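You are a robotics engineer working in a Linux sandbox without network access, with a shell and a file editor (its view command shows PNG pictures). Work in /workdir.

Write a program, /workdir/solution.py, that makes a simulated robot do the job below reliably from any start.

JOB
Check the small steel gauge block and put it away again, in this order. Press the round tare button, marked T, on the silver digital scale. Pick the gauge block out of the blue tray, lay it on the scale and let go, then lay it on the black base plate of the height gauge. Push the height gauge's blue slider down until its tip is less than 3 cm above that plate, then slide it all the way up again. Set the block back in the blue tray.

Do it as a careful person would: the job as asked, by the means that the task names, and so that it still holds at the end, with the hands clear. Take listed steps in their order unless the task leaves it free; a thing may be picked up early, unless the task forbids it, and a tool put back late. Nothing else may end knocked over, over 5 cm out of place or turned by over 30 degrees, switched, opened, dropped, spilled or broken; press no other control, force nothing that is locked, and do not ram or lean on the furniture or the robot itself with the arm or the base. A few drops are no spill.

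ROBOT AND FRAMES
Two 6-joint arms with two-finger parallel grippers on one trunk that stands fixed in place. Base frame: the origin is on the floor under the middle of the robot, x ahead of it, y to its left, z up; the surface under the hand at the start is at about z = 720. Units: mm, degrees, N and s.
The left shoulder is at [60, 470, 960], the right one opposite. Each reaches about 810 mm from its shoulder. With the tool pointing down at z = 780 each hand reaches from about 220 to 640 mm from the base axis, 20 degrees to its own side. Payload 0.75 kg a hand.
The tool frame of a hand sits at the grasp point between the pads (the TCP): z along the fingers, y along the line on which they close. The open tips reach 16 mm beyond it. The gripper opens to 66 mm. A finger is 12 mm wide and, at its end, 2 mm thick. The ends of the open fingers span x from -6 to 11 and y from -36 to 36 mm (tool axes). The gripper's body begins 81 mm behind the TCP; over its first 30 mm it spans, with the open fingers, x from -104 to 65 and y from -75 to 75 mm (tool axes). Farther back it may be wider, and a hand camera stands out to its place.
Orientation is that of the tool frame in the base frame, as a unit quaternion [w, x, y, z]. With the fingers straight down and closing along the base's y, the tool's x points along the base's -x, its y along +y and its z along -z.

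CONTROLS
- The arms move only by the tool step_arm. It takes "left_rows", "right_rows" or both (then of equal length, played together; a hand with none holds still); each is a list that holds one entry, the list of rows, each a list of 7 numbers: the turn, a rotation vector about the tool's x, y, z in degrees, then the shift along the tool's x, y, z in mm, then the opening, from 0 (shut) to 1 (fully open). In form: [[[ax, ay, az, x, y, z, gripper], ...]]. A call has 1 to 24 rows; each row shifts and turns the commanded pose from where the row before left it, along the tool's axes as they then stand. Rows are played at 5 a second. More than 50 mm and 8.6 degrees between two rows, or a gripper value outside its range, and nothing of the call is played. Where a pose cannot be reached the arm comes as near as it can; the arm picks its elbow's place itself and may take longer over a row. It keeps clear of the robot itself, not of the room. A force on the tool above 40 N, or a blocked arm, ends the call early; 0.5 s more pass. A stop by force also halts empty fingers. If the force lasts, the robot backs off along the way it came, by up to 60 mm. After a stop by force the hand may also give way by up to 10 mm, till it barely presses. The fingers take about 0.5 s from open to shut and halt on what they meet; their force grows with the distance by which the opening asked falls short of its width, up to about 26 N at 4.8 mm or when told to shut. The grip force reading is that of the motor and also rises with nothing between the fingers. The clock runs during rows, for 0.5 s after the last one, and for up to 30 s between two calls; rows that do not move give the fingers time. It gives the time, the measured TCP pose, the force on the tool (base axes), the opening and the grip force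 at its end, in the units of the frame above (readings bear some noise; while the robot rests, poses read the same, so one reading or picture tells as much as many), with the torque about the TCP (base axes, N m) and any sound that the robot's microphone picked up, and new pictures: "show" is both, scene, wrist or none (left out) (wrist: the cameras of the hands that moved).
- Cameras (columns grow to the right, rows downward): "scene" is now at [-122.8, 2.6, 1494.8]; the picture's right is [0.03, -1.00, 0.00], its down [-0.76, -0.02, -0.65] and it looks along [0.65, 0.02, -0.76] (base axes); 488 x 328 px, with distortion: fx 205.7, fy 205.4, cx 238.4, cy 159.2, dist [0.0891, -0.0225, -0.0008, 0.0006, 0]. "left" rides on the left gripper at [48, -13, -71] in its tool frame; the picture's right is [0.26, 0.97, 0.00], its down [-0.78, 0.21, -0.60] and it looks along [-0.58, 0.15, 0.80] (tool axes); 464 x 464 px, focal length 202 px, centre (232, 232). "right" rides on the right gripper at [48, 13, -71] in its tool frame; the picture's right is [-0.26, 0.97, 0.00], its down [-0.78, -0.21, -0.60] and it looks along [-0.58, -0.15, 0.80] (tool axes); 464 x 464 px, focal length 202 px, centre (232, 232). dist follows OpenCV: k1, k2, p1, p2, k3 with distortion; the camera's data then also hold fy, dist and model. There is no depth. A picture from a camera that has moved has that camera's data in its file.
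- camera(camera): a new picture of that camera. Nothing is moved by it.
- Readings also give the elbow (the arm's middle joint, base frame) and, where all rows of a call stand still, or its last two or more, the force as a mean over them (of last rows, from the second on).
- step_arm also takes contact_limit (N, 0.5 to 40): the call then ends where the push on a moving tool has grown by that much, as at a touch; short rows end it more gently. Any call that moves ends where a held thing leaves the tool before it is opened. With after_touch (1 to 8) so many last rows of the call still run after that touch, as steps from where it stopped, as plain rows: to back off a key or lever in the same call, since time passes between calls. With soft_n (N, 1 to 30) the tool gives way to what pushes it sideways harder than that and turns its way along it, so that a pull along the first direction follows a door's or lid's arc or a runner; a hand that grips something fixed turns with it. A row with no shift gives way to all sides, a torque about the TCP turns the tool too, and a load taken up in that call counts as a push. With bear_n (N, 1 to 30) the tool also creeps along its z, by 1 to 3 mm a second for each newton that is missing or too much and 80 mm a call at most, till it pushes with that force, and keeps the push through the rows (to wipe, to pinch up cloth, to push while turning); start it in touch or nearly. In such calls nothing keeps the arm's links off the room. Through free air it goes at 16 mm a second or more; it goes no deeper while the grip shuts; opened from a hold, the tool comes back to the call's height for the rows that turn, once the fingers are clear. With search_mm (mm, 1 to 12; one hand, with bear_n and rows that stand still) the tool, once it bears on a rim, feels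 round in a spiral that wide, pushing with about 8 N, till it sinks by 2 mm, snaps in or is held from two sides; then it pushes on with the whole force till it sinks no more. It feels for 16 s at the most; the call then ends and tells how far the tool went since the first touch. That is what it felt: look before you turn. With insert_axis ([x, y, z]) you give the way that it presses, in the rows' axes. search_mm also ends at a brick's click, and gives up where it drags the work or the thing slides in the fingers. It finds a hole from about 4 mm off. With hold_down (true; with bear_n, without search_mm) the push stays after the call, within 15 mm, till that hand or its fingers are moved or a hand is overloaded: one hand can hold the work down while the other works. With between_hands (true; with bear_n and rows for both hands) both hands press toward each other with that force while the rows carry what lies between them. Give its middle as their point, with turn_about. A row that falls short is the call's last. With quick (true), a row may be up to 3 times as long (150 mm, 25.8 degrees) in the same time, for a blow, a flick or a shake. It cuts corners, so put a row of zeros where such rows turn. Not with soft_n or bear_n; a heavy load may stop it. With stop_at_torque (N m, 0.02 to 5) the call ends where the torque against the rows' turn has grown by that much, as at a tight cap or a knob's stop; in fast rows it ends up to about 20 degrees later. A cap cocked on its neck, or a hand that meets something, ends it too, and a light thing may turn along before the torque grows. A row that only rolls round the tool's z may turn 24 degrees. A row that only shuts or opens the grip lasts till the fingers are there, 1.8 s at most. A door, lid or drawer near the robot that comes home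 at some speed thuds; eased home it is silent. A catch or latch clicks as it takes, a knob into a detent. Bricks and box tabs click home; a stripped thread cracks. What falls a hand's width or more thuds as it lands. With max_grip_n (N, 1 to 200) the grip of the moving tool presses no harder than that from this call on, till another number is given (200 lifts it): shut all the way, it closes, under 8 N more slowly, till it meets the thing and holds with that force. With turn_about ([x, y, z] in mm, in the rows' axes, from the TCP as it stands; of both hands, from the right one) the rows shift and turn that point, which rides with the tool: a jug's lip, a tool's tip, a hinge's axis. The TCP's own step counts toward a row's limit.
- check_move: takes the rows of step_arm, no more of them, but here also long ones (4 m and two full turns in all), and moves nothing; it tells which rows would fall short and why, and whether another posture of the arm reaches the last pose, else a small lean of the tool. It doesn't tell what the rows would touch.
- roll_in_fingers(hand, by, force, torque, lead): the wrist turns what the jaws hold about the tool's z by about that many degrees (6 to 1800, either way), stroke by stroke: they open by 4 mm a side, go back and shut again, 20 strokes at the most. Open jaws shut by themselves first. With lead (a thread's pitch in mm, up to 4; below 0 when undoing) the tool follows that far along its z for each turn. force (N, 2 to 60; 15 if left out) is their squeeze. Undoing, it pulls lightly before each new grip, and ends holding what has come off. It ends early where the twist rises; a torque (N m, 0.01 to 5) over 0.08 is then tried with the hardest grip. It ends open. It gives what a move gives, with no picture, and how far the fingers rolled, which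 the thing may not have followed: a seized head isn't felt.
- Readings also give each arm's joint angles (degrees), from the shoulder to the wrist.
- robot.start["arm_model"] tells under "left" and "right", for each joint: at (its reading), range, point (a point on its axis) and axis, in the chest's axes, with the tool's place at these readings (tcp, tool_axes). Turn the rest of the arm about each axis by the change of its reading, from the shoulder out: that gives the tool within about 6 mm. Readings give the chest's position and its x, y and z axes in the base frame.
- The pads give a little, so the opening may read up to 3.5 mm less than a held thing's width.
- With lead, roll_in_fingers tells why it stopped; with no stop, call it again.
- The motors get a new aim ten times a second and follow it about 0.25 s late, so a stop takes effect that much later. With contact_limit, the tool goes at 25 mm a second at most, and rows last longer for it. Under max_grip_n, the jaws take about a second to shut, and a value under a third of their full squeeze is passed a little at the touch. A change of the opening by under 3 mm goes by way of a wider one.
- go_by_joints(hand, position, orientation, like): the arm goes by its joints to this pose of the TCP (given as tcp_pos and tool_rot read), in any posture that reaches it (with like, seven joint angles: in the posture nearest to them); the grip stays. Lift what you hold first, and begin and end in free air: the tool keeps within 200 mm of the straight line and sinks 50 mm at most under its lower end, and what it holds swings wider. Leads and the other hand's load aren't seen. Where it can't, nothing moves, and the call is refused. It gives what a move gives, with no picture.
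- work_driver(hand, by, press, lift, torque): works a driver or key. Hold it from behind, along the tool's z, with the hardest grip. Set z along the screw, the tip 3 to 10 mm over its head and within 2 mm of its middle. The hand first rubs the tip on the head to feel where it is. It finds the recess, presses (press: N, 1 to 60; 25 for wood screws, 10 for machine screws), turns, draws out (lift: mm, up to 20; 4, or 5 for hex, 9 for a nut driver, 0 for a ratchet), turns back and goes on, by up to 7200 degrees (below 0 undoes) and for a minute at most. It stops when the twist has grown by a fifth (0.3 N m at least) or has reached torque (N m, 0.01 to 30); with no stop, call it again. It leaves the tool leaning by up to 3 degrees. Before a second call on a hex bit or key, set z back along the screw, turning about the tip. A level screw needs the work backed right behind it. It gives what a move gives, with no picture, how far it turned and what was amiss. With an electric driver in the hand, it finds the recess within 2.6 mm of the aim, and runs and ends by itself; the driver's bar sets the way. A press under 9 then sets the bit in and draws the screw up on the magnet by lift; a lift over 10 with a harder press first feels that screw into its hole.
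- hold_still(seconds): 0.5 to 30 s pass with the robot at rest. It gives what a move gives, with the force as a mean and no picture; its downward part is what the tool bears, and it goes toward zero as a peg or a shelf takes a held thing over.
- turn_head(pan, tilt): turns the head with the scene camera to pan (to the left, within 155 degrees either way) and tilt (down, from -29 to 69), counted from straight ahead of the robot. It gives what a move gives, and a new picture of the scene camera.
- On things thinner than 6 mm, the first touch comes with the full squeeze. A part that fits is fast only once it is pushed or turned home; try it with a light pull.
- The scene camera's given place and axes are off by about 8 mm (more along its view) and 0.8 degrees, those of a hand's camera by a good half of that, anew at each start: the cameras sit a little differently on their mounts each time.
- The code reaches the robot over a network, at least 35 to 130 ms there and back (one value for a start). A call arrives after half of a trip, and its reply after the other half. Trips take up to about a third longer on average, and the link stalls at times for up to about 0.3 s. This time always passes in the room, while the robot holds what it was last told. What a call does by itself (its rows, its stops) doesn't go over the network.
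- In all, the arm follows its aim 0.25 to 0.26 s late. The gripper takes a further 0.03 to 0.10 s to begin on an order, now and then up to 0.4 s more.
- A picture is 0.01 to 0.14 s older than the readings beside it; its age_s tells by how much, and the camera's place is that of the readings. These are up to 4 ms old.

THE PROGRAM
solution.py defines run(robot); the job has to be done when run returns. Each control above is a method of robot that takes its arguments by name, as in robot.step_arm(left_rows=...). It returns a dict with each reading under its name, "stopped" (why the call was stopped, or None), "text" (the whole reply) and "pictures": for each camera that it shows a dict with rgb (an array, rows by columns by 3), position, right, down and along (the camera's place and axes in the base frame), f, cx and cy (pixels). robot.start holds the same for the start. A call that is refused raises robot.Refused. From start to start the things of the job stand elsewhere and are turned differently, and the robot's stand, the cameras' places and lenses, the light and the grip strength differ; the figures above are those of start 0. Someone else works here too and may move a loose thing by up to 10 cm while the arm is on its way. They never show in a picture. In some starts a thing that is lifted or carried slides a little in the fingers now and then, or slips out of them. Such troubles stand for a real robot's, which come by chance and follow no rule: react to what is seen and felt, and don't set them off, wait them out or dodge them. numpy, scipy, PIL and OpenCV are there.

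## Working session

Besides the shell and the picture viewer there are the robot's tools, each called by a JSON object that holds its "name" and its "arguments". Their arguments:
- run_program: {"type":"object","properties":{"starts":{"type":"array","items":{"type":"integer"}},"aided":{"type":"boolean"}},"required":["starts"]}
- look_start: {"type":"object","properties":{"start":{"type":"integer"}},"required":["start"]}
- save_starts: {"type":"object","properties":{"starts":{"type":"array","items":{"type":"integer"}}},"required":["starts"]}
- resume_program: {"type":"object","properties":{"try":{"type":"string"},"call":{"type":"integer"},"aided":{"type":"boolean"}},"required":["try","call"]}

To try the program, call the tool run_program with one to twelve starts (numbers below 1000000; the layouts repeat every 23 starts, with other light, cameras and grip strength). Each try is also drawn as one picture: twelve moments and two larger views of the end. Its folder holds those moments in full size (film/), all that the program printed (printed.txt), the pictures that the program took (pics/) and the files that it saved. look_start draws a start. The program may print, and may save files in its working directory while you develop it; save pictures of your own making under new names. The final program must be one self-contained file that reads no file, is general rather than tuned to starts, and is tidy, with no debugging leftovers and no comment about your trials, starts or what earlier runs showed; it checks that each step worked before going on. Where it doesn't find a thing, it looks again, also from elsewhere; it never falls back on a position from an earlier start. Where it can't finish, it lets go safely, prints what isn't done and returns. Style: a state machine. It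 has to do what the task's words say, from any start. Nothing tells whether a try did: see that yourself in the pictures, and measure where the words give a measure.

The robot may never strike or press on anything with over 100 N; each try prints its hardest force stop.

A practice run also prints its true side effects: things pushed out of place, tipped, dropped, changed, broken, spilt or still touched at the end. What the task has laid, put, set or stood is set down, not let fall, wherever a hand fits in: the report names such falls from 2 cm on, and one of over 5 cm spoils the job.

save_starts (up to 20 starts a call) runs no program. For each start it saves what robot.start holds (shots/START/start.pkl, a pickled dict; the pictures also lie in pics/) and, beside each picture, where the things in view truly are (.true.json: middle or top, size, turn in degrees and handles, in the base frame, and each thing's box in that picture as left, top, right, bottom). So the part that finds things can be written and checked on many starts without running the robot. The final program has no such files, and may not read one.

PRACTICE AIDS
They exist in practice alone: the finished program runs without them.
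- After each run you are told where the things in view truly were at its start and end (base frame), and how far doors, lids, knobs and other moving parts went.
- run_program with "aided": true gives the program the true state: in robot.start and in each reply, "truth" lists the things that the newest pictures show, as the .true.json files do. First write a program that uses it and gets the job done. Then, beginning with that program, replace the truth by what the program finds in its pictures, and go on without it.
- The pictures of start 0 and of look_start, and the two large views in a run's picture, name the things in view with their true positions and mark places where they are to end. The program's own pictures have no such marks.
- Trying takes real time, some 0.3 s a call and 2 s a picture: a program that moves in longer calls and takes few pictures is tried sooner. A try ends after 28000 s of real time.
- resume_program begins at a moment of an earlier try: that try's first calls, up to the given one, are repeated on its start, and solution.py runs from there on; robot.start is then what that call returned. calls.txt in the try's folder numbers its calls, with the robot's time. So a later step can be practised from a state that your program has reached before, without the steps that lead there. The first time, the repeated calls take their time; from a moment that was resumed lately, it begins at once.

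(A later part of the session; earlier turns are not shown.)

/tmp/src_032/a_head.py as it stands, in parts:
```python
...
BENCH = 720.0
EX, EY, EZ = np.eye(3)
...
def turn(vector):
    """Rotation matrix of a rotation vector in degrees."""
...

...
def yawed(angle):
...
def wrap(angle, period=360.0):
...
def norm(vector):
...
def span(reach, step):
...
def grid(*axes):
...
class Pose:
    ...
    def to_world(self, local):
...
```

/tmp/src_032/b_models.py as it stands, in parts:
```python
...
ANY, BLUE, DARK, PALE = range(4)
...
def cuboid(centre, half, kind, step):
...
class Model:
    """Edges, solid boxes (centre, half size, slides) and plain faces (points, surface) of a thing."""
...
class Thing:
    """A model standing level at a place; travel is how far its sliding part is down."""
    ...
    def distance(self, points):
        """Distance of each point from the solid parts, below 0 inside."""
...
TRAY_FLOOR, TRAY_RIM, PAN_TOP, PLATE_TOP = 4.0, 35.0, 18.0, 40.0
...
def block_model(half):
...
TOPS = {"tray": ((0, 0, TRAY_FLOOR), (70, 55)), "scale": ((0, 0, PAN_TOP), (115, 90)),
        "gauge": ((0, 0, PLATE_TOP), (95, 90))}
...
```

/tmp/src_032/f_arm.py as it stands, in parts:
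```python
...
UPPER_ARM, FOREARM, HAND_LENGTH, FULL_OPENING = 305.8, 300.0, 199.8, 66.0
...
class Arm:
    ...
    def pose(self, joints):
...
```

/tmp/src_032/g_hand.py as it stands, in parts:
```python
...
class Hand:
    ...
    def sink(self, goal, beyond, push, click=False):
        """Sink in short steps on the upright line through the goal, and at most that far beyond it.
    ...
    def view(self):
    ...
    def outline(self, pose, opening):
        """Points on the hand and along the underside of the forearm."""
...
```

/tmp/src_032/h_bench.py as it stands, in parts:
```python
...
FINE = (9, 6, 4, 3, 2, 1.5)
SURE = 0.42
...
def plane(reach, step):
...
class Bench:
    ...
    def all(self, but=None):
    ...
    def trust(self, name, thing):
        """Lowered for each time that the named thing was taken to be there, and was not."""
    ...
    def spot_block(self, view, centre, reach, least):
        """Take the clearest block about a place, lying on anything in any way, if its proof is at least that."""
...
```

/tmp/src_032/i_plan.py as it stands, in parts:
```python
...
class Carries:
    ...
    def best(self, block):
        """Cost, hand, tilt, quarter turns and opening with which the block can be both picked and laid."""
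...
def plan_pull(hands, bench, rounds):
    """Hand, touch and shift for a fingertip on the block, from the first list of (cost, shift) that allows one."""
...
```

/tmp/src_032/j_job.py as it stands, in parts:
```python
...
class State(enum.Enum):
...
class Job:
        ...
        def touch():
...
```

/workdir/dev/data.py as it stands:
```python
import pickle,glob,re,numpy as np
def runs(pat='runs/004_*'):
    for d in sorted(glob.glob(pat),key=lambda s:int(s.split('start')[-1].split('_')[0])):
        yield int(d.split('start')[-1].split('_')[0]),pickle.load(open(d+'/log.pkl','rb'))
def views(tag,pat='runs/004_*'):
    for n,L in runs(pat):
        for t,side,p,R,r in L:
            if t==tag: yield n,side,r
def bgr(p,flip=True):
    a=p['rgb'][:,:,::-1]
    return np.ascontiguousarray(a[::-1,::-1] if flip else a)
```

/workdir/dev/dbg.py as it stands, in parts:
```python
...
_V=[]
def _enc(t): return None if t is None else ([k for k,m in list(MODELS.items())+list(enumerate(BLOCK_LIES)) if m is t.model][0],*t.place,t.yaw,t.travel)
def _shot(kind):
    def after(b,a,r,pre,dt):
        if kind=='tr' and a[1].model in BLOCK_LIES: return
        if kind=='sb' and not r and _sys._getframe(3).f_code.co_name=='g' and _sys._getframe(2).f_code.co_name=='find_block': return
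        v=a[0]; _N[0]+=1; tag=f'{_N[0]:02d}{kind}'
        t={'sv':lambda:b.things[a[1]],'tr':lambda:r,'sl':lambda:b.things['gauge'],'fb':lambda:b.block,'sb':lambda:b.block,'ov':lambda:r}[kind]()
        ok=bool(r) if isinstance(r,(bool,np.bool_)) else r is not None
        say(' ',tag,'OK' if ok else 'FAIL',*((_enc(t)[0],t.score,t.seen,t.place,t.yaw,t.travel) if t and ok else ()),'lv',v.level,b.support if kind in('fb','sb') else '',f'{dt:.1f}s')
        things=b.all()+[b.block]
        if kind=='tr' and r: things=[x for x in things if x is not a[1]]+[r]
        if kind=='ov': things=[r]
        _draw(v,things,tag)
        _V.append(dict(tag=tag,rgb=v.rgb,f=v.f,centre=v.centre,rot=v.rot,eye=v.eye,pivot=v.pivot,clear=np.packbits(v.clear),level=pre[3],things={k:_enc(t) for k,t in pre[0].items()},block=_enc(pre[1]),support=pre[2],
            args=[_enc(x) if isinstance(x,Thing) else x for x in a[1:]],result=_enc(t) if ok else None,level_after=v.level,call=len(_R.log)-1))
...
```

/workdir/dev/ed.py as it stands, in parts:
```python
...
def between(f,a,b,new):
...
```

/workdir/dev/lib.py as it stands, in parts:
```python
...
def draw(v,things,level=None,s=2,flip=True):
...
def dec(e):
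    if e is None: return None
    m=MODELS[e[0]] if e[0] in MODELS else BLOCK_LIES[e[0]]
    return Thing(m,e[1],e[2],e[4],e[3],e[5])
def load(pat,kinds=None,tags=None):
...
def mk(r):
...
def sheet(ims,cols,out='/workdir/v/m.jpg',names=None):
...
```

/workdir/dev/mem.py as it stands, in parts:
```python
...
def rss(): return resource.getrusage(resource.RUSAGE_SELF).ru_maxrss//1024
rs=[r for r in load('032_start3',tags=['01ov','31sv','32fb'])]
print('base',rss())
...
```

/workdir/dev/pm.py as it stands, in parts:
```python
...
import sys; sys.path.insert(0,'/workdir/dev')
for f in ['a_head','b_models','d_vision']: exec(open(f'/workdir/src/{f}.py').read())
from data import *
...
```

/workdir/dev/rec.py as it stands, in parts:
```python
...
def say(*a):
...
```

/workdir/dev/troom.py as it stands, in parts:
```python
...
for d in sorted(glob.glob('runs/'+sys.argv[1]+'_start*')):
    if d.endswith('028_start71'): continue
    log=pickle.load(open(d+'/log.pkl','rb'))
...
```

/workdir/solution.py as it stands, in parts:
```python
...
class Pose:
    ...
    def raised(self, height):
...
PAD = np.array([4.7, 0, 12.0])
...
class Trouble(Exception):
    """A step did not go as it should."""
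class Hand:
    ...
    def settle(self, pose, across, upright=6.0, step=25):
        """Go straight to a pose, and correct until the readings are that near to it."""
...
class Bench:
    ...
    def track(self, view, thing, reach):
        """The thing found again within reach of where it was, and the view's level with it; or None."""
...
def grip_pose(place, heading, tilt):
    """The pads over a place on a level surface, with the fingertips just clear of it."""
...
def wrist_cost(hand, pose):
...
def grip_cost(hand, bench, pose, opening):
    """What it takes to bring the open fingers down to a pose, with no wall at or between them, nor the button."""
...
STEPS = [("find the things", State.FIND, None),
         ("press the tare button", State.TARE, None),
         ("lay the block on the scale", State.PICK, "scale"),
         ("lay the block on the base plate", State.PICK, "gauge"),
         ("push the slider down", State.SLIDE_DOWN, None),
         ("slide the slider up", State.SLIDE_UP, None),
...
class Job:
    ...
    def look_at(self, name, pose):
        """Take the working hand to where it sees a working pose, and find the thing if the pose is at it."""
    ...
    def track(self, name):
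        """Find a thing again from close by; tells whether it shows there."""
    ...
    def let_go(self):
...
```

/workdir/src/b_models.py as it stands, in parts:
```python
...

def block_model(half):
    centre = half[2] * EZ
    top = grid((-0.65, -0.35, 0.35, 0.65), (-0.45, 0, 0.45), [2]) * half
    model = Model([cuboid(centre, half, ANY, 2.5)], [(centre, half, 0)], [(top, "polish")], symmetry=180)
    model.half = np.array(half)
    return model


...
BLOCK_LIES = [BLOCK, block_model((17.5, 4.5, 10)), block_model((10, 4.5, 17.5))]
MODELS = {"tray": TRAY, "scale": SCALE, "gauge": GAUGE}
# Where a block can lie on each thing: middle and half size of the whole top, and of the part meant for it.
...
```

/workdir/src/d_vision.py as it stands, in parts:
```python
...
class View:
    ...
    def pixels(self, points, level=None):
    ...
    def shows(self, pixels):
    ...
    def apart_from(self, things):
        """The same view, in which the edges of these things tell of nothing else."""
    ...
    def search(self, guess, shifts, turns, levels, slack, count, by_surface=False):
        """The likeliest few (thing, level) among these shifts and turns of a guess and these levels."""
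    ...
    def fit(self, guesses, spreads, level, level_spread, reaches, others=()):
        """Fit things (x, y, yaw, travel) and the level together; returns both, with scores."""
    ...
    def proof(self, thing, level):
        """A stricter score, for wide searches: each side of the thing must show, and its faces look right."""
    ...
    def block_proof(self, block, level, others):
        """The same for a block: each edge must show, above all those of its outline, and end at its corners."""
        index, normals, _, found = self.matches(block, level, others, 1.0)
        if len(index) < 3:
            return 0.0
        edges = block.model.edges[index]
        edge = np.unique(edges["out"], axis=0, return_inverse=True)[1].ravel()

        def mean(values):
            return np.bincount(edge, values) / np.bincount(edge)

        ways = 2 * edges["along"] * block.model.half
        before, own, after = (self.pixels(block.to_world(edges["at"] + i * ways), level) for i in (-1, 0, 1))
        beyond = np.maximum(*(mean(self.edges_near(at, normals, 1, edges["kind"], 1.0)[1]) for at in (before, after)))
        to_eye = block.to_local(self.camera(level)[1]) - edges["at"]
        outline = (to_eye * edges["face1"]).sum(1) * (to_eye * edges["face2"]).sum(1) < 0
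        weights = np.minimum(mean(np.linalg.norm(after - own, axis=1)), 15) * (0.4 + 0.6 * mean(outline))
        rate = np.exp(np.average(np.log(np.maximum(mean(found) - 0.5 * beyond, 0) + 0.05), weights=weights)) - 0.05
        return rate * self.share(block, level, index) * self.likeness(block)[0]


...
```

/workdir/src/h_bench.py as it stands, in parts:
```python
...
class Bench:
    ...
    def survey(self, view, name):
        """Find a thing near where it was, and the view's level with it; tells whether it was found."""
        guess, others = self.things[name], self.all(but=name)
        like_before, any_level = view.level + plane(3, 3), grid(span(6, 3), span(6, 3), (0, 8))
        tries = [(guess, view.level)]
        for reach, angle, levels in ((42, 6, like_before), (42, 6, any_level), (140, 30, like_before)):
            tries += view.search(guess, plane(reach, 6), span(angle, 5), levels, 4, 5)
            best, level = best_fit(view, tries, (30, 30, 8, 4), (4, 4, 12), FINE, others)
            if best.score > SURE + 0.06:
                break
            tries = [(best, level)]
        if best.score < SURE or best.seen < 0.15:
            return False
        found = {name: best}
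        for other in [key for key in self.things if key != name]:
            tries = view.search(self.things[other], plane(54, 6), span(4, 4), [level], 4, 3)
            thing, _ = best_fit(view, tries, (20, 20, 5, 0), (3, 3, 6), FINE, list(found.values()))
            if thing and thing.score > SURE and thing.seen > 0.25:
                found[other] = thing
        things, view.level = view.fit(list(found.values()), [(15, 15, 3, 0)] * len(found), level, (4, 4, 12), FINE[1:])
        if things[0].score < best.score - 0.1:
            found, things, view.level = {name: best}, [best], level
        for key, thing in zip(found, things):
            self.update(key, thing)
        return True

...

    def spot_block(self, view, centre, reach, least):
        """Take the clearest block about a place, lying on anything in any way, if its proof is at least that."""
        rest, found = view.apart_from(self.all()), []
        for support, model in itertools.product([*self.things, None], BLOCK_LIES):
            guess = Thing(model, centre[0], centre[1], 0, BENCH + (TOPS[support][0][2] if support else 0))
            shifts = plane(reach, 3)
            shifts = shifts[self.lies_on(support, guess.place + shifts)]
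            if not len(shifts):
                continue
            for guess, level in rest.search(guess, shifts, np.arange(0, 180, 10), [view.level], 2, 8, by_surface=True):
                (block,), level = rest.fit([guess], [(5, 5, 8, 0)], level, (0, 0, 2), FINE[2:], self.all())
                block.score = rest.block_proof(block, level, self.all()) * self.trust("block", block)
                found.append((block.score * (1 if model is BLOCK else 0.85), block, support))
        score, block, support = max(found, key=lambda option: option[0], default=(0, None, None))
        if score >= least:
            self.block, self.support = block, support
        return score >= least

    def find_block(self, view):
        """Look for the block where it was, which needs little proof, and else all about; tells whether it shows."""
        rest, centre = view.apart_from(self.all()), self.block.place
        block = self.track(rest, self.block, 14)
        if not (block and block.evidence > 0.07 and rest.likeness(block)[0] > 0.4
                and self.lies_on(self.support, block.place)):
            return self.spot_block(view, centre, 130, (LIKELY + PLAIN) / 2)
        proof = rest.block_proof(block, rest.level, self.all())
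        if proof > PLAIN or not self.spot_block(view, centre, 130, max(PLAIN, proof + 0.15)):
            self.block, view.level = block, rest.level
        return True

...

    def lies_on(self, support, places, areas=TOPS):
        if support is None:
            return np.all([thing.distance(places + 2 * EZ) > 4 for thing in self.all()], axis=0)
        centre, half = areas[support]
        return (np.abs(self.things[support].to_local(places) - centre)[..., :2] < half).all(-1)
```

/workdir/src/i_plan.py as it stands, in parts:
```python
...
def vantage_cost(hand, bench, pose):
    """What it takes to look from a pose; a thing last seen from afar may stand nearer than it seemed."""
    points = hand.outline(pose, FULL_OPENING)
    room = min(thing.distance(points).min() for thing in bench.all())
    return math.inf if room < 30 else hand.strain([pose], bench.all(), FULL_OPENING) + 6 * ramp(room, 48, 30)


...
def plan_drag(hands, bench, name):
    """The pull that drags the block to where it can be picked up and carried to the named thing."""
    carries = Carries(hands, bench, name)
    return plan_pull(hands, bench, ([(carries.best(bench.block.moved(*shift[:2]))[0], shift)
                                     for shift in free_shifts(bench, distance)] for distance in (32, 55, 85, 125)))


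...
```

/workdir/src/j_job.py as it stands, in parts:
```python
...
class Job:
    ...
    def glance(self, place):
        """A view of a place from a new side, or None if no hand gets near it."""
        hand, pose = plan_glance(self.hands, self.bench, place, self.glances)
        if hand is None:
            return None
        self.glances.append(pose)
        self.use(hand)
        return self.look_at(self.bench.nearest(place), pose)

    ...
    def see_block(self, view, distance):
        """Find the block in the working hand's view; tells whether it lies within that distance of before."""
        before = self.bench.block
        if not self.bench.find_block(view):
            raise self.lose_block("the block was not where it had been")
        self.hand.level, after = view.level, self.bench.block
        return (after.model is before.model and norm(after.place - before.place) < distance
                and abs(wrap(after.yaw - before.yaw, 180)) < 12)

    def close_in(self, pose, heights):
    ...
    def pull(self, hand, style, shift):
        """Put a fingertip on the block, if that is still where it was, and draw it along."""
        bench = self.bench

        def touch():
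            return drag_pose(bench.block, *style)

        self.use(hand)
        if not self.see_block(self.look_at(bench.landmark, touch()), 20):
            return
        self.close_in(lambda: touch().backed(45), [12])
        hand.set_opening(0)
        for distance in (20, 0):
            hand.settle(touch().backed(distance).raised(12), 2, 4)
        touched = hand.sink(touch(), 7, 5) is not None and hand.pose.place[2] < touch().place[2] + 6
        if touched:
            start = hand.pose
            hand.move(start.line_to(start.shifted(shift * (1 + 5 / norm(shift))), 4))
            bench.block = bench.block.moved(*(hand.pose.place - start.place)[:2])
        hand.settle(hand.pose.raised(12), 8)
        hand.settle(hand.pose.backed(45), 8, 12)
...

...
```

```bash
cd /workdir; python - <<'E'
import sys; sys.path.insert(0,'dev'); from ed import *
sub('h_bench','''        if best.score < SURE or best.seen < 0.15:
''','''        if best.score < SURE or best.seen < (0.15 if norm(best.place - guess.place) < 60 else 0.35):
''')
between('b_models','def block_model','MODELS = ','''def block_model(half, lean=0):
    """The block with these half sizes along x, y and z, and its end at +x raised by that angle."""
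    rot, edges = turn(-lean * EY), cuboid((0, 0, 0), half, ANY, 2.5)
    extent = np.abs(rot) @ half
    for name in ("at", "along", "out", "face1", "face2"):
        edges[name] = edges[name] @ rot.T
    edges["at"] += extent[2] * EZ
    top = grid((-0.65, -0.35, 0.35, 0.65), (-0.45, 0, 0.45), [1]) * half @ rot.T + extent[2] * EZ
    model = Model([edges], [], [(top, "polish")], symmetry=360 if lean else 180)
    model.half, model.sides = extent, 2 * rot * half @ rot.T
    return model


BLOCK, LEANING = block_model((17.5, 10, 4.5)), block_model((17.5, 10, 4.5), 38)
BLOCK_LIES = [BLOCK, block_model((17.5, 4.5, 10)), block_model((10, 4.5, 17.5))]
''')
sub('d_vision','''ways = 2 * edges["along"] * block.model.half''','''ways = edges["along"] @ block.model.sides''')
between('h_bench','''        for support, model in itertools.product([*self.things, None], BLOCK_LIES):''','''        score, block, support = max(''','''        for support, model in [*itertools.product([*self.things, None], BLOCK_LIES), (None, LEANING)]:
            guess = Thing(model, centre[0], centre[1], 0, BENCH + (TOPS[support][0][2] if support else 0))
            shifts, turns = plane(reach, 3), np.arange(0, model.symmetry, 10)
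            shifts = shifts[self.lies_on(support, guess.place + shifts)]
            if model is LEANING:
                shifts = shifts[self.room(guess.place + shifts + PAN_TOP * EZ) < 20]
            if not len(shifts):
                continue
            for guess, level in rest.search(guess, shifts, turns, [view.level], 2, 8, by_surface=True):
                (block,), level = rest.fit([guess], [(5, 5, 8, 0)], level, (0, 0, 2), FINE[2:], self.all())
                block.score = rest.block_proof(block, level, self.all()) * self.trust("block", block)
                if model is not LEANING or self.room(block.to_world(model.half * (1, 0, 1))) < 3:
                    found.append((block.score * (1 if model is BLOCK else 0.85), block, support))
''')
sub('h_bench','''    def lies_on(self, support, places, areas=TOPS):
        if support is None:
            return np.all([thing.distance(places + 2 * EZ) > 4 for thing in self.all()], axis=0)
''','''    def room(self, points):
        return np.min([thing.distance(points) for thing in self.all()], axis=0)

    def lies_on(self, support, places, areas=TOPS):
        if support is None:
            return self.room(places + 2 * EZ) > 4
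''')
sub('i_plan','''    points = hand.outline(pose, FULL_OPENING)
    room = min(thing.distance(points).min() for thing in bench.all())
''','''    room = bench.room(hand.outline(pose, FULL_OPENING)).min()
''')
sub('i_plan','''    """The pull that drags the block to where it can be picked up and carried to the named thing."""
''','''    """The pull that drags the block off what it leans on, or to where it can be carried to the named thing."""
    if bench.block.model is LEANING:
        return plan_pull(hands, bench, [[(0, -15 * yawed(bench.block.yaw) @ EX)]])
''')
sub('j_job','''        if hand is None:
            return State.DRAG''','''        if hand is None or bench.block.model is LEANING:
            return State.DRAG''')
sub('j_job','''        touched = hand.sink(touch(), 7, 5) is not None and hand.pose.place[2] < touch().place[2] + 6
''','''        trail = hand.sink(touch(), 1.5 * bench.block.model.half[2], 5)
        touched = trail is not None and hand.pose.place[2] < touch().place[2] + 6
''')
sub('/workdir/dev/dbg.py','list(enumerate(BLOCK_LIES))','list(enumerate(BLOCK_LIES+[LEANING]))')
sub('/workdir/dev/dbg.py','a[1].model in BLOCK_LIES:','a[1].model in BLOCK_LIES+[LEANING]:')
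sub('/workdir/dev/lib.py','else BLOCK_LIES[e[0]]','else (BLOCK_LIES+[LEANING])[e[0]]')
E
grep -n "BLOCK_LIES\|\.half" src/*.py | cut -c1-170
cat > dev/lean.py <<'E'
from lib import *
ims=[];names=[]
for pat,truth in (('032_start3',(476,114)),('028_start71',None)):
  n=0
  for r in load(pat,kinds=['sb','fb']):
    v,B=mk(r)
    if truth is None:
        if int(r['tag'][:-2])<int(sys.argv[1]): continue
        truth=eval(sys.argv[2])
    if pat=='032_start3' and int(r['tag'][:-2])<30: continue
    c=np.array([*truth,720.]); u=v.pixels(c+10*EZ)
    if not (20<u[0]<444 and 20<u[1]<444 and v.shows(u)): continue
    ok=B.spot_block(v,c,45,0.0); b=B.block
    print(r['name'],(BLOCK_LIES+[LEANING]).index(b.model),round(b.score,2),b.place.round(),round(b.yaw),B.support,'dist',round(norm(v.eye-c)),flush=True)
    im=draw(v,[b],s=3,flip=False); u=np.clip((v.pixels(b.place+10*EZ)*3).astype(int),130,464*3-130); ims.append(np.ascontiguousarray(im[u[1]-130:u[1]+130,u[0]-130:u[0]+130][::-1,::-1])); names.append(r['name']+' %d %.2f'%((BLOCK_LIES+[LEANING]).index(b.model),b.score))
    n+=1
    if n>=12: break
sheet(ims,6,names=names)
E
python dev/sum.py 028 | grep start71 | cut -c1-500; grep -n "sb OK\|fb OK\|!!" runs/028_start71/trace.txt | sed -n '1,40p' | cut -c1-120
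```

```text
src/b_models.py:162:    model.half, model.sides = extent, 2 * rot * half @ rot.T
src/b_models.py:167:BLOCK_LIES = [BLOCK, block_model((17.5, 4.5, 10)), block_model((10, 4.5, 17.5))]
src/h_bench.py:141:        for support, model in [*itertools.product([*self.things, None], BLOCK_LIES), (None, LEANING)]:
src/h_bench.py:152:                if model is not LEANING or self.room(block.to_world(model.half * (1, 0, 1))) < 3:
src/i_plan.py:35:    half, back = block.model.half, yawed(heading - block.yaw) @ -EX
src/i_plan.py:131:    points = block.to_world(grid((-1, 0, 1), (-1, 0, 1), [2]) * block.model.half)
src/i_plan.py:141:                opening = 2 * block.model.half[1 - quarter % 2] + play
src/i_plan.py:194:    ring = block.to_world(grid(span(1, 0.5), span(1, 1), [0]) * block.model.half + 8 * EZ)
src/i_plan.py:242:    shifts = [side * (block.model.half[2] + 10) * yawed(block.yaw) @ EY for side in (1, -1)]
src/j_job.py:262:        thickness = 2 * bench.block.model.half[1 - quarter % 2]
src/j_job.py:285:        trail = hand.sink(touch(), 1.5 * bench.block.model.half[2], 5)
028_start71 1380s |find |pick |seek s-1n |lay !!the block slipped out of the fingers!! |pick |seek 13sb.26 |drag 15fbX !!the block was not where it had been!! |pick |seek 17sbX 20sbX 22sbX 23svX 24sbX 26sbL1.22 28sbX 30sb.19 32sbX 34sb.22 36sbX 38sbX !!the block did not show!! !!the block did not show!! |pick |seek 40sbX 43sbX 45sbX 47sbX 49sbL2.21 51sbX 53sbX 55sbX 57sbX !!the block did not show!! !!the block did not show!! |pick |seek 59sbX 62sbX 64sbX 66sbX 68sbX 70sbL2.21 72sbX 74sbX 76sbX !
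14:  05sb OK 0 0.67 0.75 [415.4, 203.5, 724.0] -3.12 0.0 lv [-0.7, -0.4, 4.2] tray 9.2s
19:  07fb OK 0 0.65 0.58 [417.0, 200.1, 724.0] -2.56 0.0 lv [-1.6, -0.6, 2.2] tray 0.6s
23:  08fb OK 0 0.69 0.75 [416.5, 202.2, 724.0] -2.07 0.0 lv [-1.7, -0.4, 1.9] tray 0.9s
28:  09fb OK 0 0.66 0.75 [415.7, 202.2, 724.0] -2.3 0.0 lv [-1.9, -0.3, 1.5] tray 0.9s
40:!! the block slipped out of the fingers
48:  11sb OK 0 0.3 0.6 [456.9, 121.0, 720.0] 49.43 0.0 lv [-2.4, -0.0, 1.2] None 9.7s
52:  13sb OK 0 0.26 0.54 [462.4, 112.8, 720.0] 54.24 0.0 lv [-2.3, 0.6, 3.2] None 2.5s
60:!! the block was not where it had been
85:  26sb OK 1 0.22 0.35 [642.9, -48.0, 738.0] 81.48 0.0 lv [-1.5, -0.5, 3.8] scale 9.3s
93:  30sb OK 0 0.19 0.5 [463.2, 113.2, 720.0] 60.56 0.0 lv [-2.1, -0.4, 2.4] None 8.9s
102:  34sb OK 0 0.22 0.62 [679.2, -41.3, 720.0] 109.47 0.0 lv [-1.6, -0.4, -2.1] None 9.8s
112:!! the block did not show
113:!! the block did not show
140:  49sb OK 2 0.21 0.66 [635.4, 28.1, 738.0] 89.68 0.0 lv [-1.9, -0.3, 2.4] scale 9.1s
160:!! the block did not show
161:!! the block did not show
193:  70sb OK 2 0.21 0.71 [697.7, -23.1, 720.0] 2.4 0.0 lv [-1.4, -0.9, 1.4] None 8.4s
208:!! the block did not show
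209:!! the block did not show
235:  87sb OK 2 0.18 0.51 [520.3, 227.9, 720.0] 75.02 0.0 lv [-2.3, 0.1, -0.2] None 8.1s
255:  95sb OK 0 0.16 0.39 [539.3, 134.7, 720.0] 87.49 0.0 lv [-1.4, 0.7, 5.7] None 14.4s
260:!! the block did not show
261:!! the block did not show
288:  108sb OK 2 0.2 0.68 [635.3, 28.0, 738.0] 90.01 0.0 lv [-2.0, -0.3, 3.0] scale 13.6s
296:  112sb OK 0 0.2 0.75 [565.7, 127.2, 720.0] 164.59 0.0 lv [-0.9, 1.6, 4.6] None 13.6s
306:  116sb OK 0 0.17 0.62 [688.7, -44.2, 720.0] 113.23 0.0 lv [-1.2, 0.2, -2.6] None 13.4s
317:!! the block did not show
318:!! the block did not show
335:  125sb OK 0 0.19 0.46 [461.3, 112.0, 720.0] 53.67 0.0 lv [-2.4, 0.7, 3.1] None 4.8s
366:!! the block did not show
367:!! the block did not show
386:  146sb OK 0 0.18 0.54 [464.4, 112.7, 720.0] 49.24 0.0 lv [-0.9, -1.9, 3.0] None 4.5s
399:  152sb OK 1 0.18 0.25 [476.4, 150.5, 724.0] 171.47 0.0 lv [-1.7, 0.1, -2.6] tray 13.0s
409:  156sb OK 0 0.19 0.45 [565.8, 185.6, 720.0] 144.3 0.0 lv [-1.2, 1.3, 5.4] None 12.1s
423:  161sb OK 1 0.24 0.44 [656.3, -65.6, 738.0] 118.01 0.0 lv [-1.9, 0.2, -3.5] scale 11.8s
432:  165sb OK 2 0.17 0.19 [704.5, 156.2, 720.0] 39.74 0.0 lv [-0.9, 1.1, 5.5] None 11.8s
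437:!! the block did not show
438:!! the block did not show
475:  182sb OK 0 0.21 0.35 [360.1, 135.1, 720.0] 120.63 0.0 lv [-1.4, 0.9, 3.2] None 12.6s
481:!! the left arm was stopped: stopped in row 15 (left hand): the force on the tool passed its limit at 40 N (the read
```

```bash
cd /workdir/dev; python lean.py 11 "(461,113)"
```

```text
032_3/30sb 0 0.37 [478. 114. 720.] 70 None dist 240
032_3/32fb 3 0.32 [473. 117. 720.] 251 None dist 234
032_3/34sb 3 0.31 [474. 117. 720.] 247 None dist 230
032_3/37sb 3 0.31 [475. 123. 720.] 248 None dist 238
032_3/39sb 3 0.41 [481. 116. 720.] 233 None dist 225
032_3/41sb 0 0.4 [497. 116. 720.] 84 None dist 315
032_3/43sb 0 0.23 [495. 120. 720.] 149 None dist 356
032_3/45sb 0 0.29 [478. 123. 738.] 79 scale dist 327
032_3/47sb 0 0.18 [474. 146. 720.] 87 None dist 230
032_3/49sb 1 0.32 [494. 125. 720.] 83 None dist 235
032_3/51sb 3 0.22 [475. 120. 720.] 247 None dist 272
032_3/53sb 0 0.24 [470. 123. 720.] 4 None dist 337
028_71/11sb 0 0.29 [457. 121. 720.] 53 None dist 225
028_71/13sb 0 0.25 [462. 113. 720.] 54 None dist 227
028_71/15fb 0 0.23 [453. 124. 720.] 48 None dist 244
028_71/17sb 2 0.12 [448. 124. 720.] 171 None dist 228
028_71/20sb 0 0.16 [467. 123. 720.] 43 None dist 232
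028_71/22sb 2 0.12 [464. 153. 724.] 28 tray dist 296
028_71/26sb 0 0.14 [470. 134. 720.] 41 None dist 223
028_71/30sb 0 0.2 [463. 114. 720.] 61 None dist 263
028_71/32sb 0 0.11 [452. 116. 720.] 56 None dist 237
028_71/34sb 1 0.19 [457. 106. 738.] -2 scale dist 287
028_71/40sb 0 0.15 [477. 156. 724.] 170 tray dist 220
028_71/43sb 3 0.16 [465. 133. 720.] 47 None dist 233
```

View /workdir/v/m.jpg

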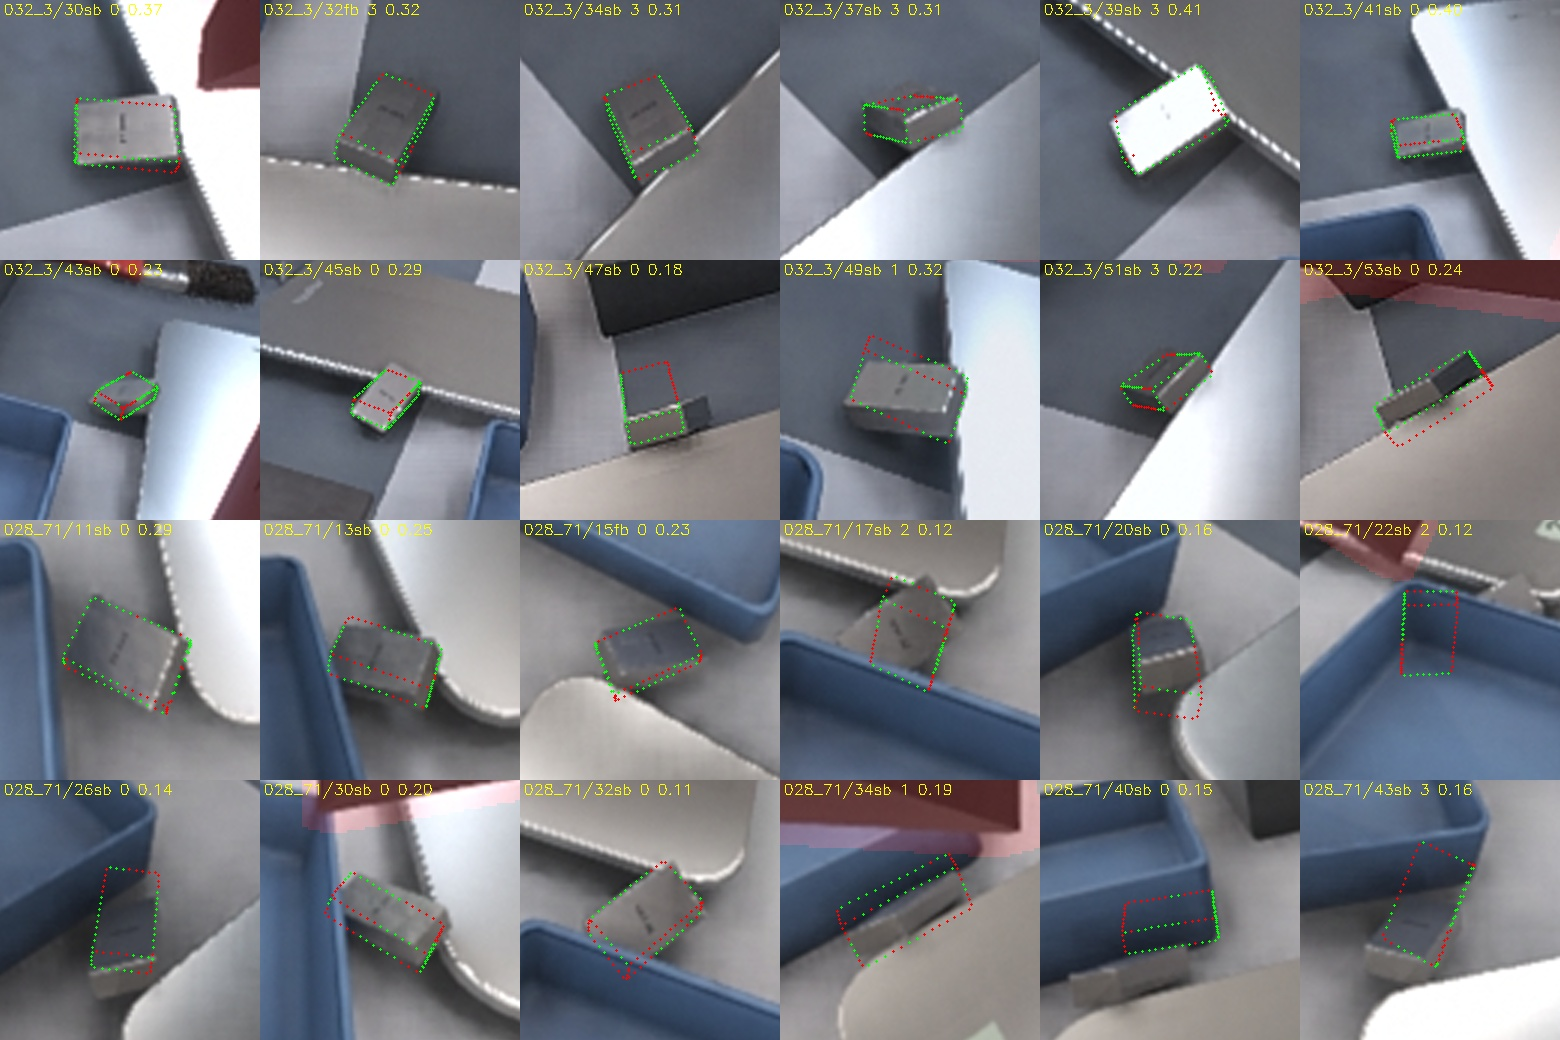

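```bash
cd /workdir; python - <<'E'
import sys; sys.path.insert(0,'dev'); from ed import *
sub('b_models','def block_model(half, lean=0):','def block_model(half, lean=0, twist=0):')
sub('b_models','rot, edges = turn(-lean * EY), cuboid','rot, edges = turn(-lean * EY) @ yawed(twist), cuboid')
E
cat > dev/lean2.py <<'E'
from lib import *
M={(a,b):block_model((17.5,10,4.5),a,b) for a in (25,32,39,46) for b in (-45,-30,-15,0,15,30,45)}
for pat,truth,tags in (('032_start3',(476,114),['30sb','32fb','34sb','37sb','39sb','47sb','49sb']),('028_start71',(461,113),['11sb','13sb','15fb','17sb','20sb','30sb','32sb'])):
  tot=collections.Counter()
  for r in load(pat,tags=tags):
    v,B=mk(r); rest=v.apart_from(B.all()); out={}
    sc=B.things['scale']
    for k,m in M.items():
        g=Thing(m,*truth,0); best=(0,None)
        for g2,level in rest.search(g,plane(24,3),sc.yaw-90+span(30,10),[v.level],2,3,by_surface=True):
            (b,),level=rest.fit([g2],[(5,5,8,0)],level,(0,0,2),FINE[2:],B.all())
            s=rest.block_proof(b,level,B.all())
            if s>best[0]: best=(s,b)
        out[k]=best; tot[k]+=best[0]/len(tags)
    print(r['name'],[(k,round(s,2),round(b.yaw-sc.yaw),round(float(B.room(b.to_world(b.model.half*(1,0,1)))))) for k,(s,b) in sorted(out.items(),key=lambda x:-x[1][0])[:4]],flush=True)
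  for a in (25,32,39,46): print(a,[round(tot[a,b],2) for b in (-45,-30,-15,0,15,30,45)])
E
cd dev; python lean2.py
```

```text
032_3/30sb [((25, -30), np.float64(0.58), -79, -5), ((32, -30), np.float64(0.56), -78, -4), ((25, -45), np.float64(0.55), -59, -4), ((39, -30), np.float64(0.54), -78, -2)]
032_3/32fb [((32, 0), np.float64(0.41), -106, -2), ((25, 0), np.float64(0.38), -108, -1), ((32, -15), np.float64(0.37), -94, -4), ((32, -30), np.float64(0.37), -79, -4)]
032_3/34sb [((32, -15), np.float64(0.4), -95, -4), ((32, 0), np.float64(0.35), -111, -1), ((46, -30), np.float64(0.34), -76, 0), ((25, 0), np.float64(0.33), -110, -1)]
032_3/37sb [((32, -15), np.float64(0.39), -95, -3), ((39, -30), np.float64(0.38), -82, -2), ((39, 0), np.float64(0.34), -111, -2), ((39, -15), np.float64(0.3), -100, -2)]
032_3/39sb [((46, -45), np.float64(0.72), -58, 0), ((39, -45), np.float64(0.69), -58, -1), ((32, -45), np.float64(0.67), -60, -3), ((46, -30), np.float64(0.64), -78, 0)]
032_3/47sb [((25, 0), np.float64(0.33), -90, -2), ((32, 0), np.float64(0.24), -87, -5), ((32, 30), np.float64(0.22), -122, 2), ((32, -15), np.float64(0.22), -95, -2)]
032_3/49sb [((25, -30), np.float64(0.49), -76, -5), ((32, -30), np.float64(0.47), -79, -4), ((32, -15), np.float64(0.46), -92, -4), ((39, -30), np.float64(0.45), -82, -2)]
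25 [np.float64(0.33), np.float64(0.34), np.float64(0.35), np.float64(0.34), np.float64(0.25), np.float64(0.18), np.float64(0.12)]
32 [np.float64(0.34), np.float64(0.38), np.float64(0.39), np.float64(0.31), np.float64(0.26), np.float64(0.21), np.float64(0.12)]
39 [np.float64(0.34), np.float64(0.37), np.float64(0.34), np.float64(0.31), np.float64(0.27), np.float64(0.15), np.float64(0.1)]
46 [np.float64(0.31), np.float64(0.32), np.float64(0.28), np.float64(0.26), np.float64(0.19), np.float64(0.12), np.float64(0.14)]
028_71/11sb [((46, -30), np.float64(0.35), -102, 1), ((32, -45), np.float64(0.34), -86, -4), ((32, -30), np.float64(0.34), -102, -3), ((39, -30), np.float64(0.33), -102, 0)]
028_71/13sb [((25, -30), np.float64(0.34), -104, -4), ((25, -45), np.float64(0.33), -84, -4), ((32, -45), np.float64(0.33), -87, -3), ((32, -30), np.float64(0.29), -105, -2)]
028_71/15fb [((25, -45), np.float64(0.28), -89, -2), ((25, -30), np.float64(0.28), -101, -2), ((32, -30), np.float64(0.26), -98, -2), ((25, -15), np.float64(0.26), -113, 0)]
028_71/17sb [((39, -45), np.float64(0.29), -88, -2), ((32, -45), np.float64(0.29), -85, -4), ((46, -45), np.float64(0.27), -92, 0), ((32, -30), np.float64(0.25), -99, -3)]
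028_71/20sb [((25, -30), np.float64(0.42), -103, -1), ((32, -45), np.float64(0.41), -86, -1), ((25, -45), np.float64(0.34), -87, 0), ((39, -30), np.float64(0.33), -105, -2)]
028_71/30sb [((25, -45), np.float64(0.34), -87, -3), ((39, -45), np.float64(0.31), -88, -1), ((32, -45), np.float64(0.31), -86, -3), ((25, -30), np.float64(0.3), -99, -3)]
028_71/32sb [((39, -45), np.float64(0.38), -84, -2), ((32, -45), np.float64(0.36), -83, -3), ((32, -30), np.float64(0.34), -102, -3), ((32, -15), np.float64(0.31), -118, -1)]
25 [np.float64(0.29), np.float64(0.29), np.float64(0.24), np.float64(0.17), np.float64(0.11), np.float64(0.12), np.float64(0.11)]
32 [np.float64(0.33), np.float64(0.29), np.float64(0.23), np.float64(0.15), np.float64(0.1), np.float64(0.11), np.float64(0.11)]
39 [np.float64(0.3), np.float64(0.23), np.float64(0.17), np.float64(0.13), np.float64(0.1), np.float64(0.1), np.float64(0.12)]
46 [np.float64(0.23), np.float64(0.19), np.float64(0.13), np.float64(0.1), np.float64(0.08), np.float64(0.09), np.float64(0.12)]
```

```bash
cd /workdir; cat dev/x_under.py; cat dev/mk.sh; python - <<'E'
import sys; sys.path.insert(0,'dev'); from ed import *
between('b_models','def block_model','MODELS = ','''def block_model(half, lean=0, twist=0):
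    """The block with these half sizes, lying twisted by an angle on a slope that rises toward x by another."""
    rot, edges = turn(-lean * EY) @ yawed(twist), cuboid((0, 0, 0), half, ANY, 2.5)
    extent = np.abs(rot) @ half
    for name in ("at", "along", "out", "face1", "face2"):
        edges[name] = edges[name] @ rot.T
    edges["at"] += extent[2] * EZ
    top = grid((-0.65, -0.35, 0.35, 0.65), (-0.45, 0, 0.45), [1]) * half @ rot.T + extent[2] * EZ
    model = Model([edges], [], [(top, "polish")], symmetry=360 if lean else 180)
    model.half, model.sides = extent, 2 * rot * half @ rot.T
    return model


BLOCK = block_model((17.5, 10, 4.5))
BLOCK_LIES = [BLOCK, block_model((17.5, 4.5, 10)), block_model((10, 4.5, 17.5))]
LEANING = [block_model(BLOCK.half, 30, twist) for twist in (-35, 0, 35)]
''')
between('h_bench','''    def spot_block''','''    def find_block''','''    def sightings(self, view, guess, shifts):
        """Blocks like the guess that the view may show at these shifts, each with its level and proof."""
        turns = np.arange(0, guess.model.symmetry, 10)
        for guess, level in view.search(guess, shifts, turns, [view.level], 2, 8, True) if len(shifts) else ():
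            (block,), level = view.fit([guess], [(5, 5, 8, 0)], level, (0, 0, 2), FINE[2:], self.all())
            block.score = view.block_proof(block, level, self.all()) * self.trust("block", block)
            yield block

    def spot_block(self, view, centre, reach, least):
        """Take the clearest block about a place, lying on anything in any way, if its proof is at least that."""
        rest, shifts, found = view.apart_from(self.all()), plane(reach, 3), []
        for support, model in itertools.product([*self.things, None], BLOCK_LIES):
            guess = Thing(model, centre[0], centre[1], 0, BENCH + (TOPS[support][0][2] if support else 0))
            found += [(block.score * (1 if model is BLOCK else 0.85), block, support)
                      for block in self.sightings(rest, guess, shifts[self.lies_on(support, guess.place + shifts)])]
        for guess in (Thing(model, centre[0], centre[1], 0) for model in LEANING):
            places = guess.place + shifts
            beside = self.lies_on(None, places) & (self.room(places + PAN_TOP * EZ) < 20)
            found += [(block.score * 0.85, block, None) for block in self.sightings(rest, guess, shifts[beside])
                      if self.room(block.to_world(block.model.half * (1, 0, 1))) < 1]
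        score, block, support = max(found, key=lambda option: option[0], default=(0, None, None))
        if score >= least:
            self.block, self.support = block, support
        return score >= least

''')
sub('h_bench','each with its level and proof','scored by their proof')
sub('i_plan','if bench.block.model is LEANING:','if bench.block.model in LEANING:')
sub('j_job','bench.block.model is LEANING:','bench.block.model in LEANING:')
sub('j_job','''        return (after.model is before.model and norm(after.place - before.place) < distance
                and abs(wrap(after.yaw - before.yaw, 180)) < 12)
''','''        alike = after.model is before.model and abs(wrap(after.yaw - before.yaw, 180)) < 12
        return norm(after.place - before.place) < distance and (alike or {before.model, after.model} <= {*LEANING})
''')
import re
for f in ('dev/dbg.py','dev/lib.py','dev/lean.py'):
    s=open(f).read().replace('[LEANING]','LEANING'); open(f,'w').write(s)
E
cd dev; time python lean.py 11 "(461,113)"
```

```text
import random as _rnd
STEPS[1:]=[(n,State.PICK,n) for n in ("gauge","tray","gauge","tray")]+[("clear",State.CLEAR,None)]
_ns=Job.next_step
def _n2(j):
    if j.target=='gauge':
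        _rnd.seed(str(j.hand.pose.place)); B=j.bench; g=B.things['gauge']
        loc=np.array([_rnd.uniform(14,30),_rnd.uniform(-22,22),40])
        for _ in range(14):
            left=(g.to_world(loc)-B.block.place)*(1,1,0); o=[]
            if norm(left)<8: break
            shift=left*(0.7 if norm(left)>45 else 1)
            for h in j.hands:
                for tilt,share in ((42,.55),(42,0),(36,0)):
                    for heading in span(100,10):
                        p=drag_pose(B.block,heading,tilt,share); e=p.shifted(shift*(1+5/norm(shift)))
                        if h.arm.spare(h.joints(e))>1:
                            o.append((h.strain([p,p.raised(12).backed(45),p.shifted(shift/2),e],B.all(),0)+wrist_cost(h,p)+share*3,h,(heading,tilt,share)))
            r=min(o,key=lambda x:x[0],default=(math.inf,))
            if r[0]<14:
                say('  PUSH',loc,r[0],r[1].side,*r[2:])
                try: j.pull(*r[1:],shift); say('  PUSHED to',g.to_local(B.block.place))
                except Trouble as e: say('  PUSH failed',str(e)); j.recover(); break
                if norm(left)<=45: break
            else: loc[0]-=3
    return _ns(j)
Job.next_step=_n2
cd /workdir
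if [ "$1" = final ]; then cat src/*.py > solution.py; else cat src/*.py dev/rec.py dev/dbg.py > solution.py; fi
python -c "exec(open('solution.py').read())"
032_3/30sb 3 0.6 [476. 116. 720.] 286 None dist 240
032_3/32fb 4 0.42 [473. 117. 720.] 251 None dist 234
032_3/34sb 4 0.34 [475. 118. 720.] 248 None dist 230
032_3/37sb 3 0.28 [477. 125. 720.] 233 None dist 238
032_3/39sb 3 0.56 [481. 117. 720.] 289 None dist 225
032_3/41sb 0 0.4 [497. 116. 720.] 84 None dist 315
032_3/43sb 3 0.29 [478. 121. 720.] 282 None dist 356
032_3/45sb 0 0.29 [478. 123. 738.] 79 scale dist 327
032_3/47sb 4 0.38 [473. 117. 720.] 270 None dist 230
032_3/49sb 3 0.43 [485. 126. 720.] 290 None dist 235
032_3/51sb 3 0.22 [477. 121. 720.] 286 None dist 272
032_3/53sb 0 0.24 [470. 123. 720.] 4 None dist 337
028_71/11sb 0 0.29 [457. 121. 720.] 53 None dist 225
028_71/13sb 3 0.36 [452. 119. 720.] 256 None dist 227
028_71/15fb 3 0.28 [455. 122. 720.] 263 None dist 244
028_71/17sb 2 0.12 [448. 124. 720.] 171 None dist 228
028_71/20sb 3 0.45 [460. 121. 720.] 262 None dist 232
028_71/22sb 2 0.12 [464. 153. 724.] 28 tray dist 296
028_71/26sb 3 0.24 [458. 122. 720.] 261 None dist 223
028_71/30sb 3 0.29 [453. 117. 720.] 263 None dist 263
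028_71/32sb 3 0.27 [451. 121. 720.] 256 None dist 237
028_71/34sb 1 0.19 [457. 106. 738.] -2 scale dist 287
028_71/40sb 0 0.15 [477. 156. 724.] 170 tray dist 220
028_71/43sb 3 0.22 [457. 122. 720.] 263 None dist 233
real	1m3.356s
user	1m2.820s
sys	0m0.772s
```

```bash
cd /workdir; cat > dev/sbreg.py <<'E'
from lib import *
k=int(sys.argv[1]); n=0;bad=0
rs=[r for pat in('029*','028*','032*') for r in load(pat,kinds=['sb']) if r['result'] and not r['name'].startswith(('032_3/','028_71'))]
rs=[r for r in rs if r['result'][0]!=0 or r['result'][3]<721 or int(r['tag'][:-2])>6]
for r in rs[k::2]:
    v,B=mk(r); t=time.process_time(); ok=B.spot_block(v,*r['args']); b=B.block; old=dec(r['result']); n+=1
    if not ok or b.model is not old.model or norm(b.place-old.place)>3:
        bad+=1; print(r['name'],np.round(r['result'],0),'->',ok and ((BLOCK_LIES+LEANING).index(b.model),b.place.round(),round(b.yaw),round(b.score,2)),'%.1fs'%(time.process_time()-t),flush=True)
print(n,bad,'%.1fs'%(time.process_time()-t))
E
cat > dev/x_lean.py <<'E'
import random as _rnd
STEPS[1:]=[("scale",State.PICK,"scale"),("tray",State.PICK,"tray"),("scale",State.PICK,"scale"),("clear",State.CLEAR,None)]
_done=collections.Counter(); _lay=Job.lay
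def _l(j):
    if j.target!='scale' or _done[j.step]: return _lay(j)
    _done[j.step]=1; B,h,g=j.bench,j.hand,j.grip; _rnd.seed(str(h.pose.place))
    for _ in range(200):
        spot=np.array([_rnd.uniform(-70,60),85+_rnd.uniform(3,7),PAN_TOP]); twist=_rnd.uniform(-35,35); hd=90+twist+90*g.quarter+_rnd.choice((0,180))
        goal=lambda: grip_pose(B.things['scale'].to_world(spot),B.things['scale'].yaw+hd,g.tilt).raised(g.height+2)
        if grip_cost(h,B,goal(),g.opening)+wrist_cost(h,goal())<9: break
    else: say('  no lean'); return _lay(j)
    j.look_at('scale',goal()); h.settle(goal().raised(52),3); j.track('scale'); h.settle(goal().raised(14),2); h.settle(goal().raised(3),1.5,2,step=5)
    j.let_go(); say('  LEAN',spot,twist); j.lost_at=goal().to_world(PAD)*(1,1,0)+BENCH*EZ
    raise Trouble('left leaning')
Job.lay=_l
E
cd dev; (python sbreg.py 0 > /tmp/r0.txt &  python sbreg.py 1 > /tmp/r1.txt; wait); cat /tmp/r0.txt /tmp/r1.txt; cd ..; cat src/*.py dev/rec.py dev/dbg.py dev/x_lean.py > solution.py; python -c "exec(open('solution.py').read())"
```

```text
Still running in the background as job /tmp/bash_jobs.1000/24f8e171608e (pid 5918).
```

```bash
cat /tmp/bash_jobs.1000/24f8e171608e/std*
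```

```text
50 0 13.3s
49 0 7.3s
```

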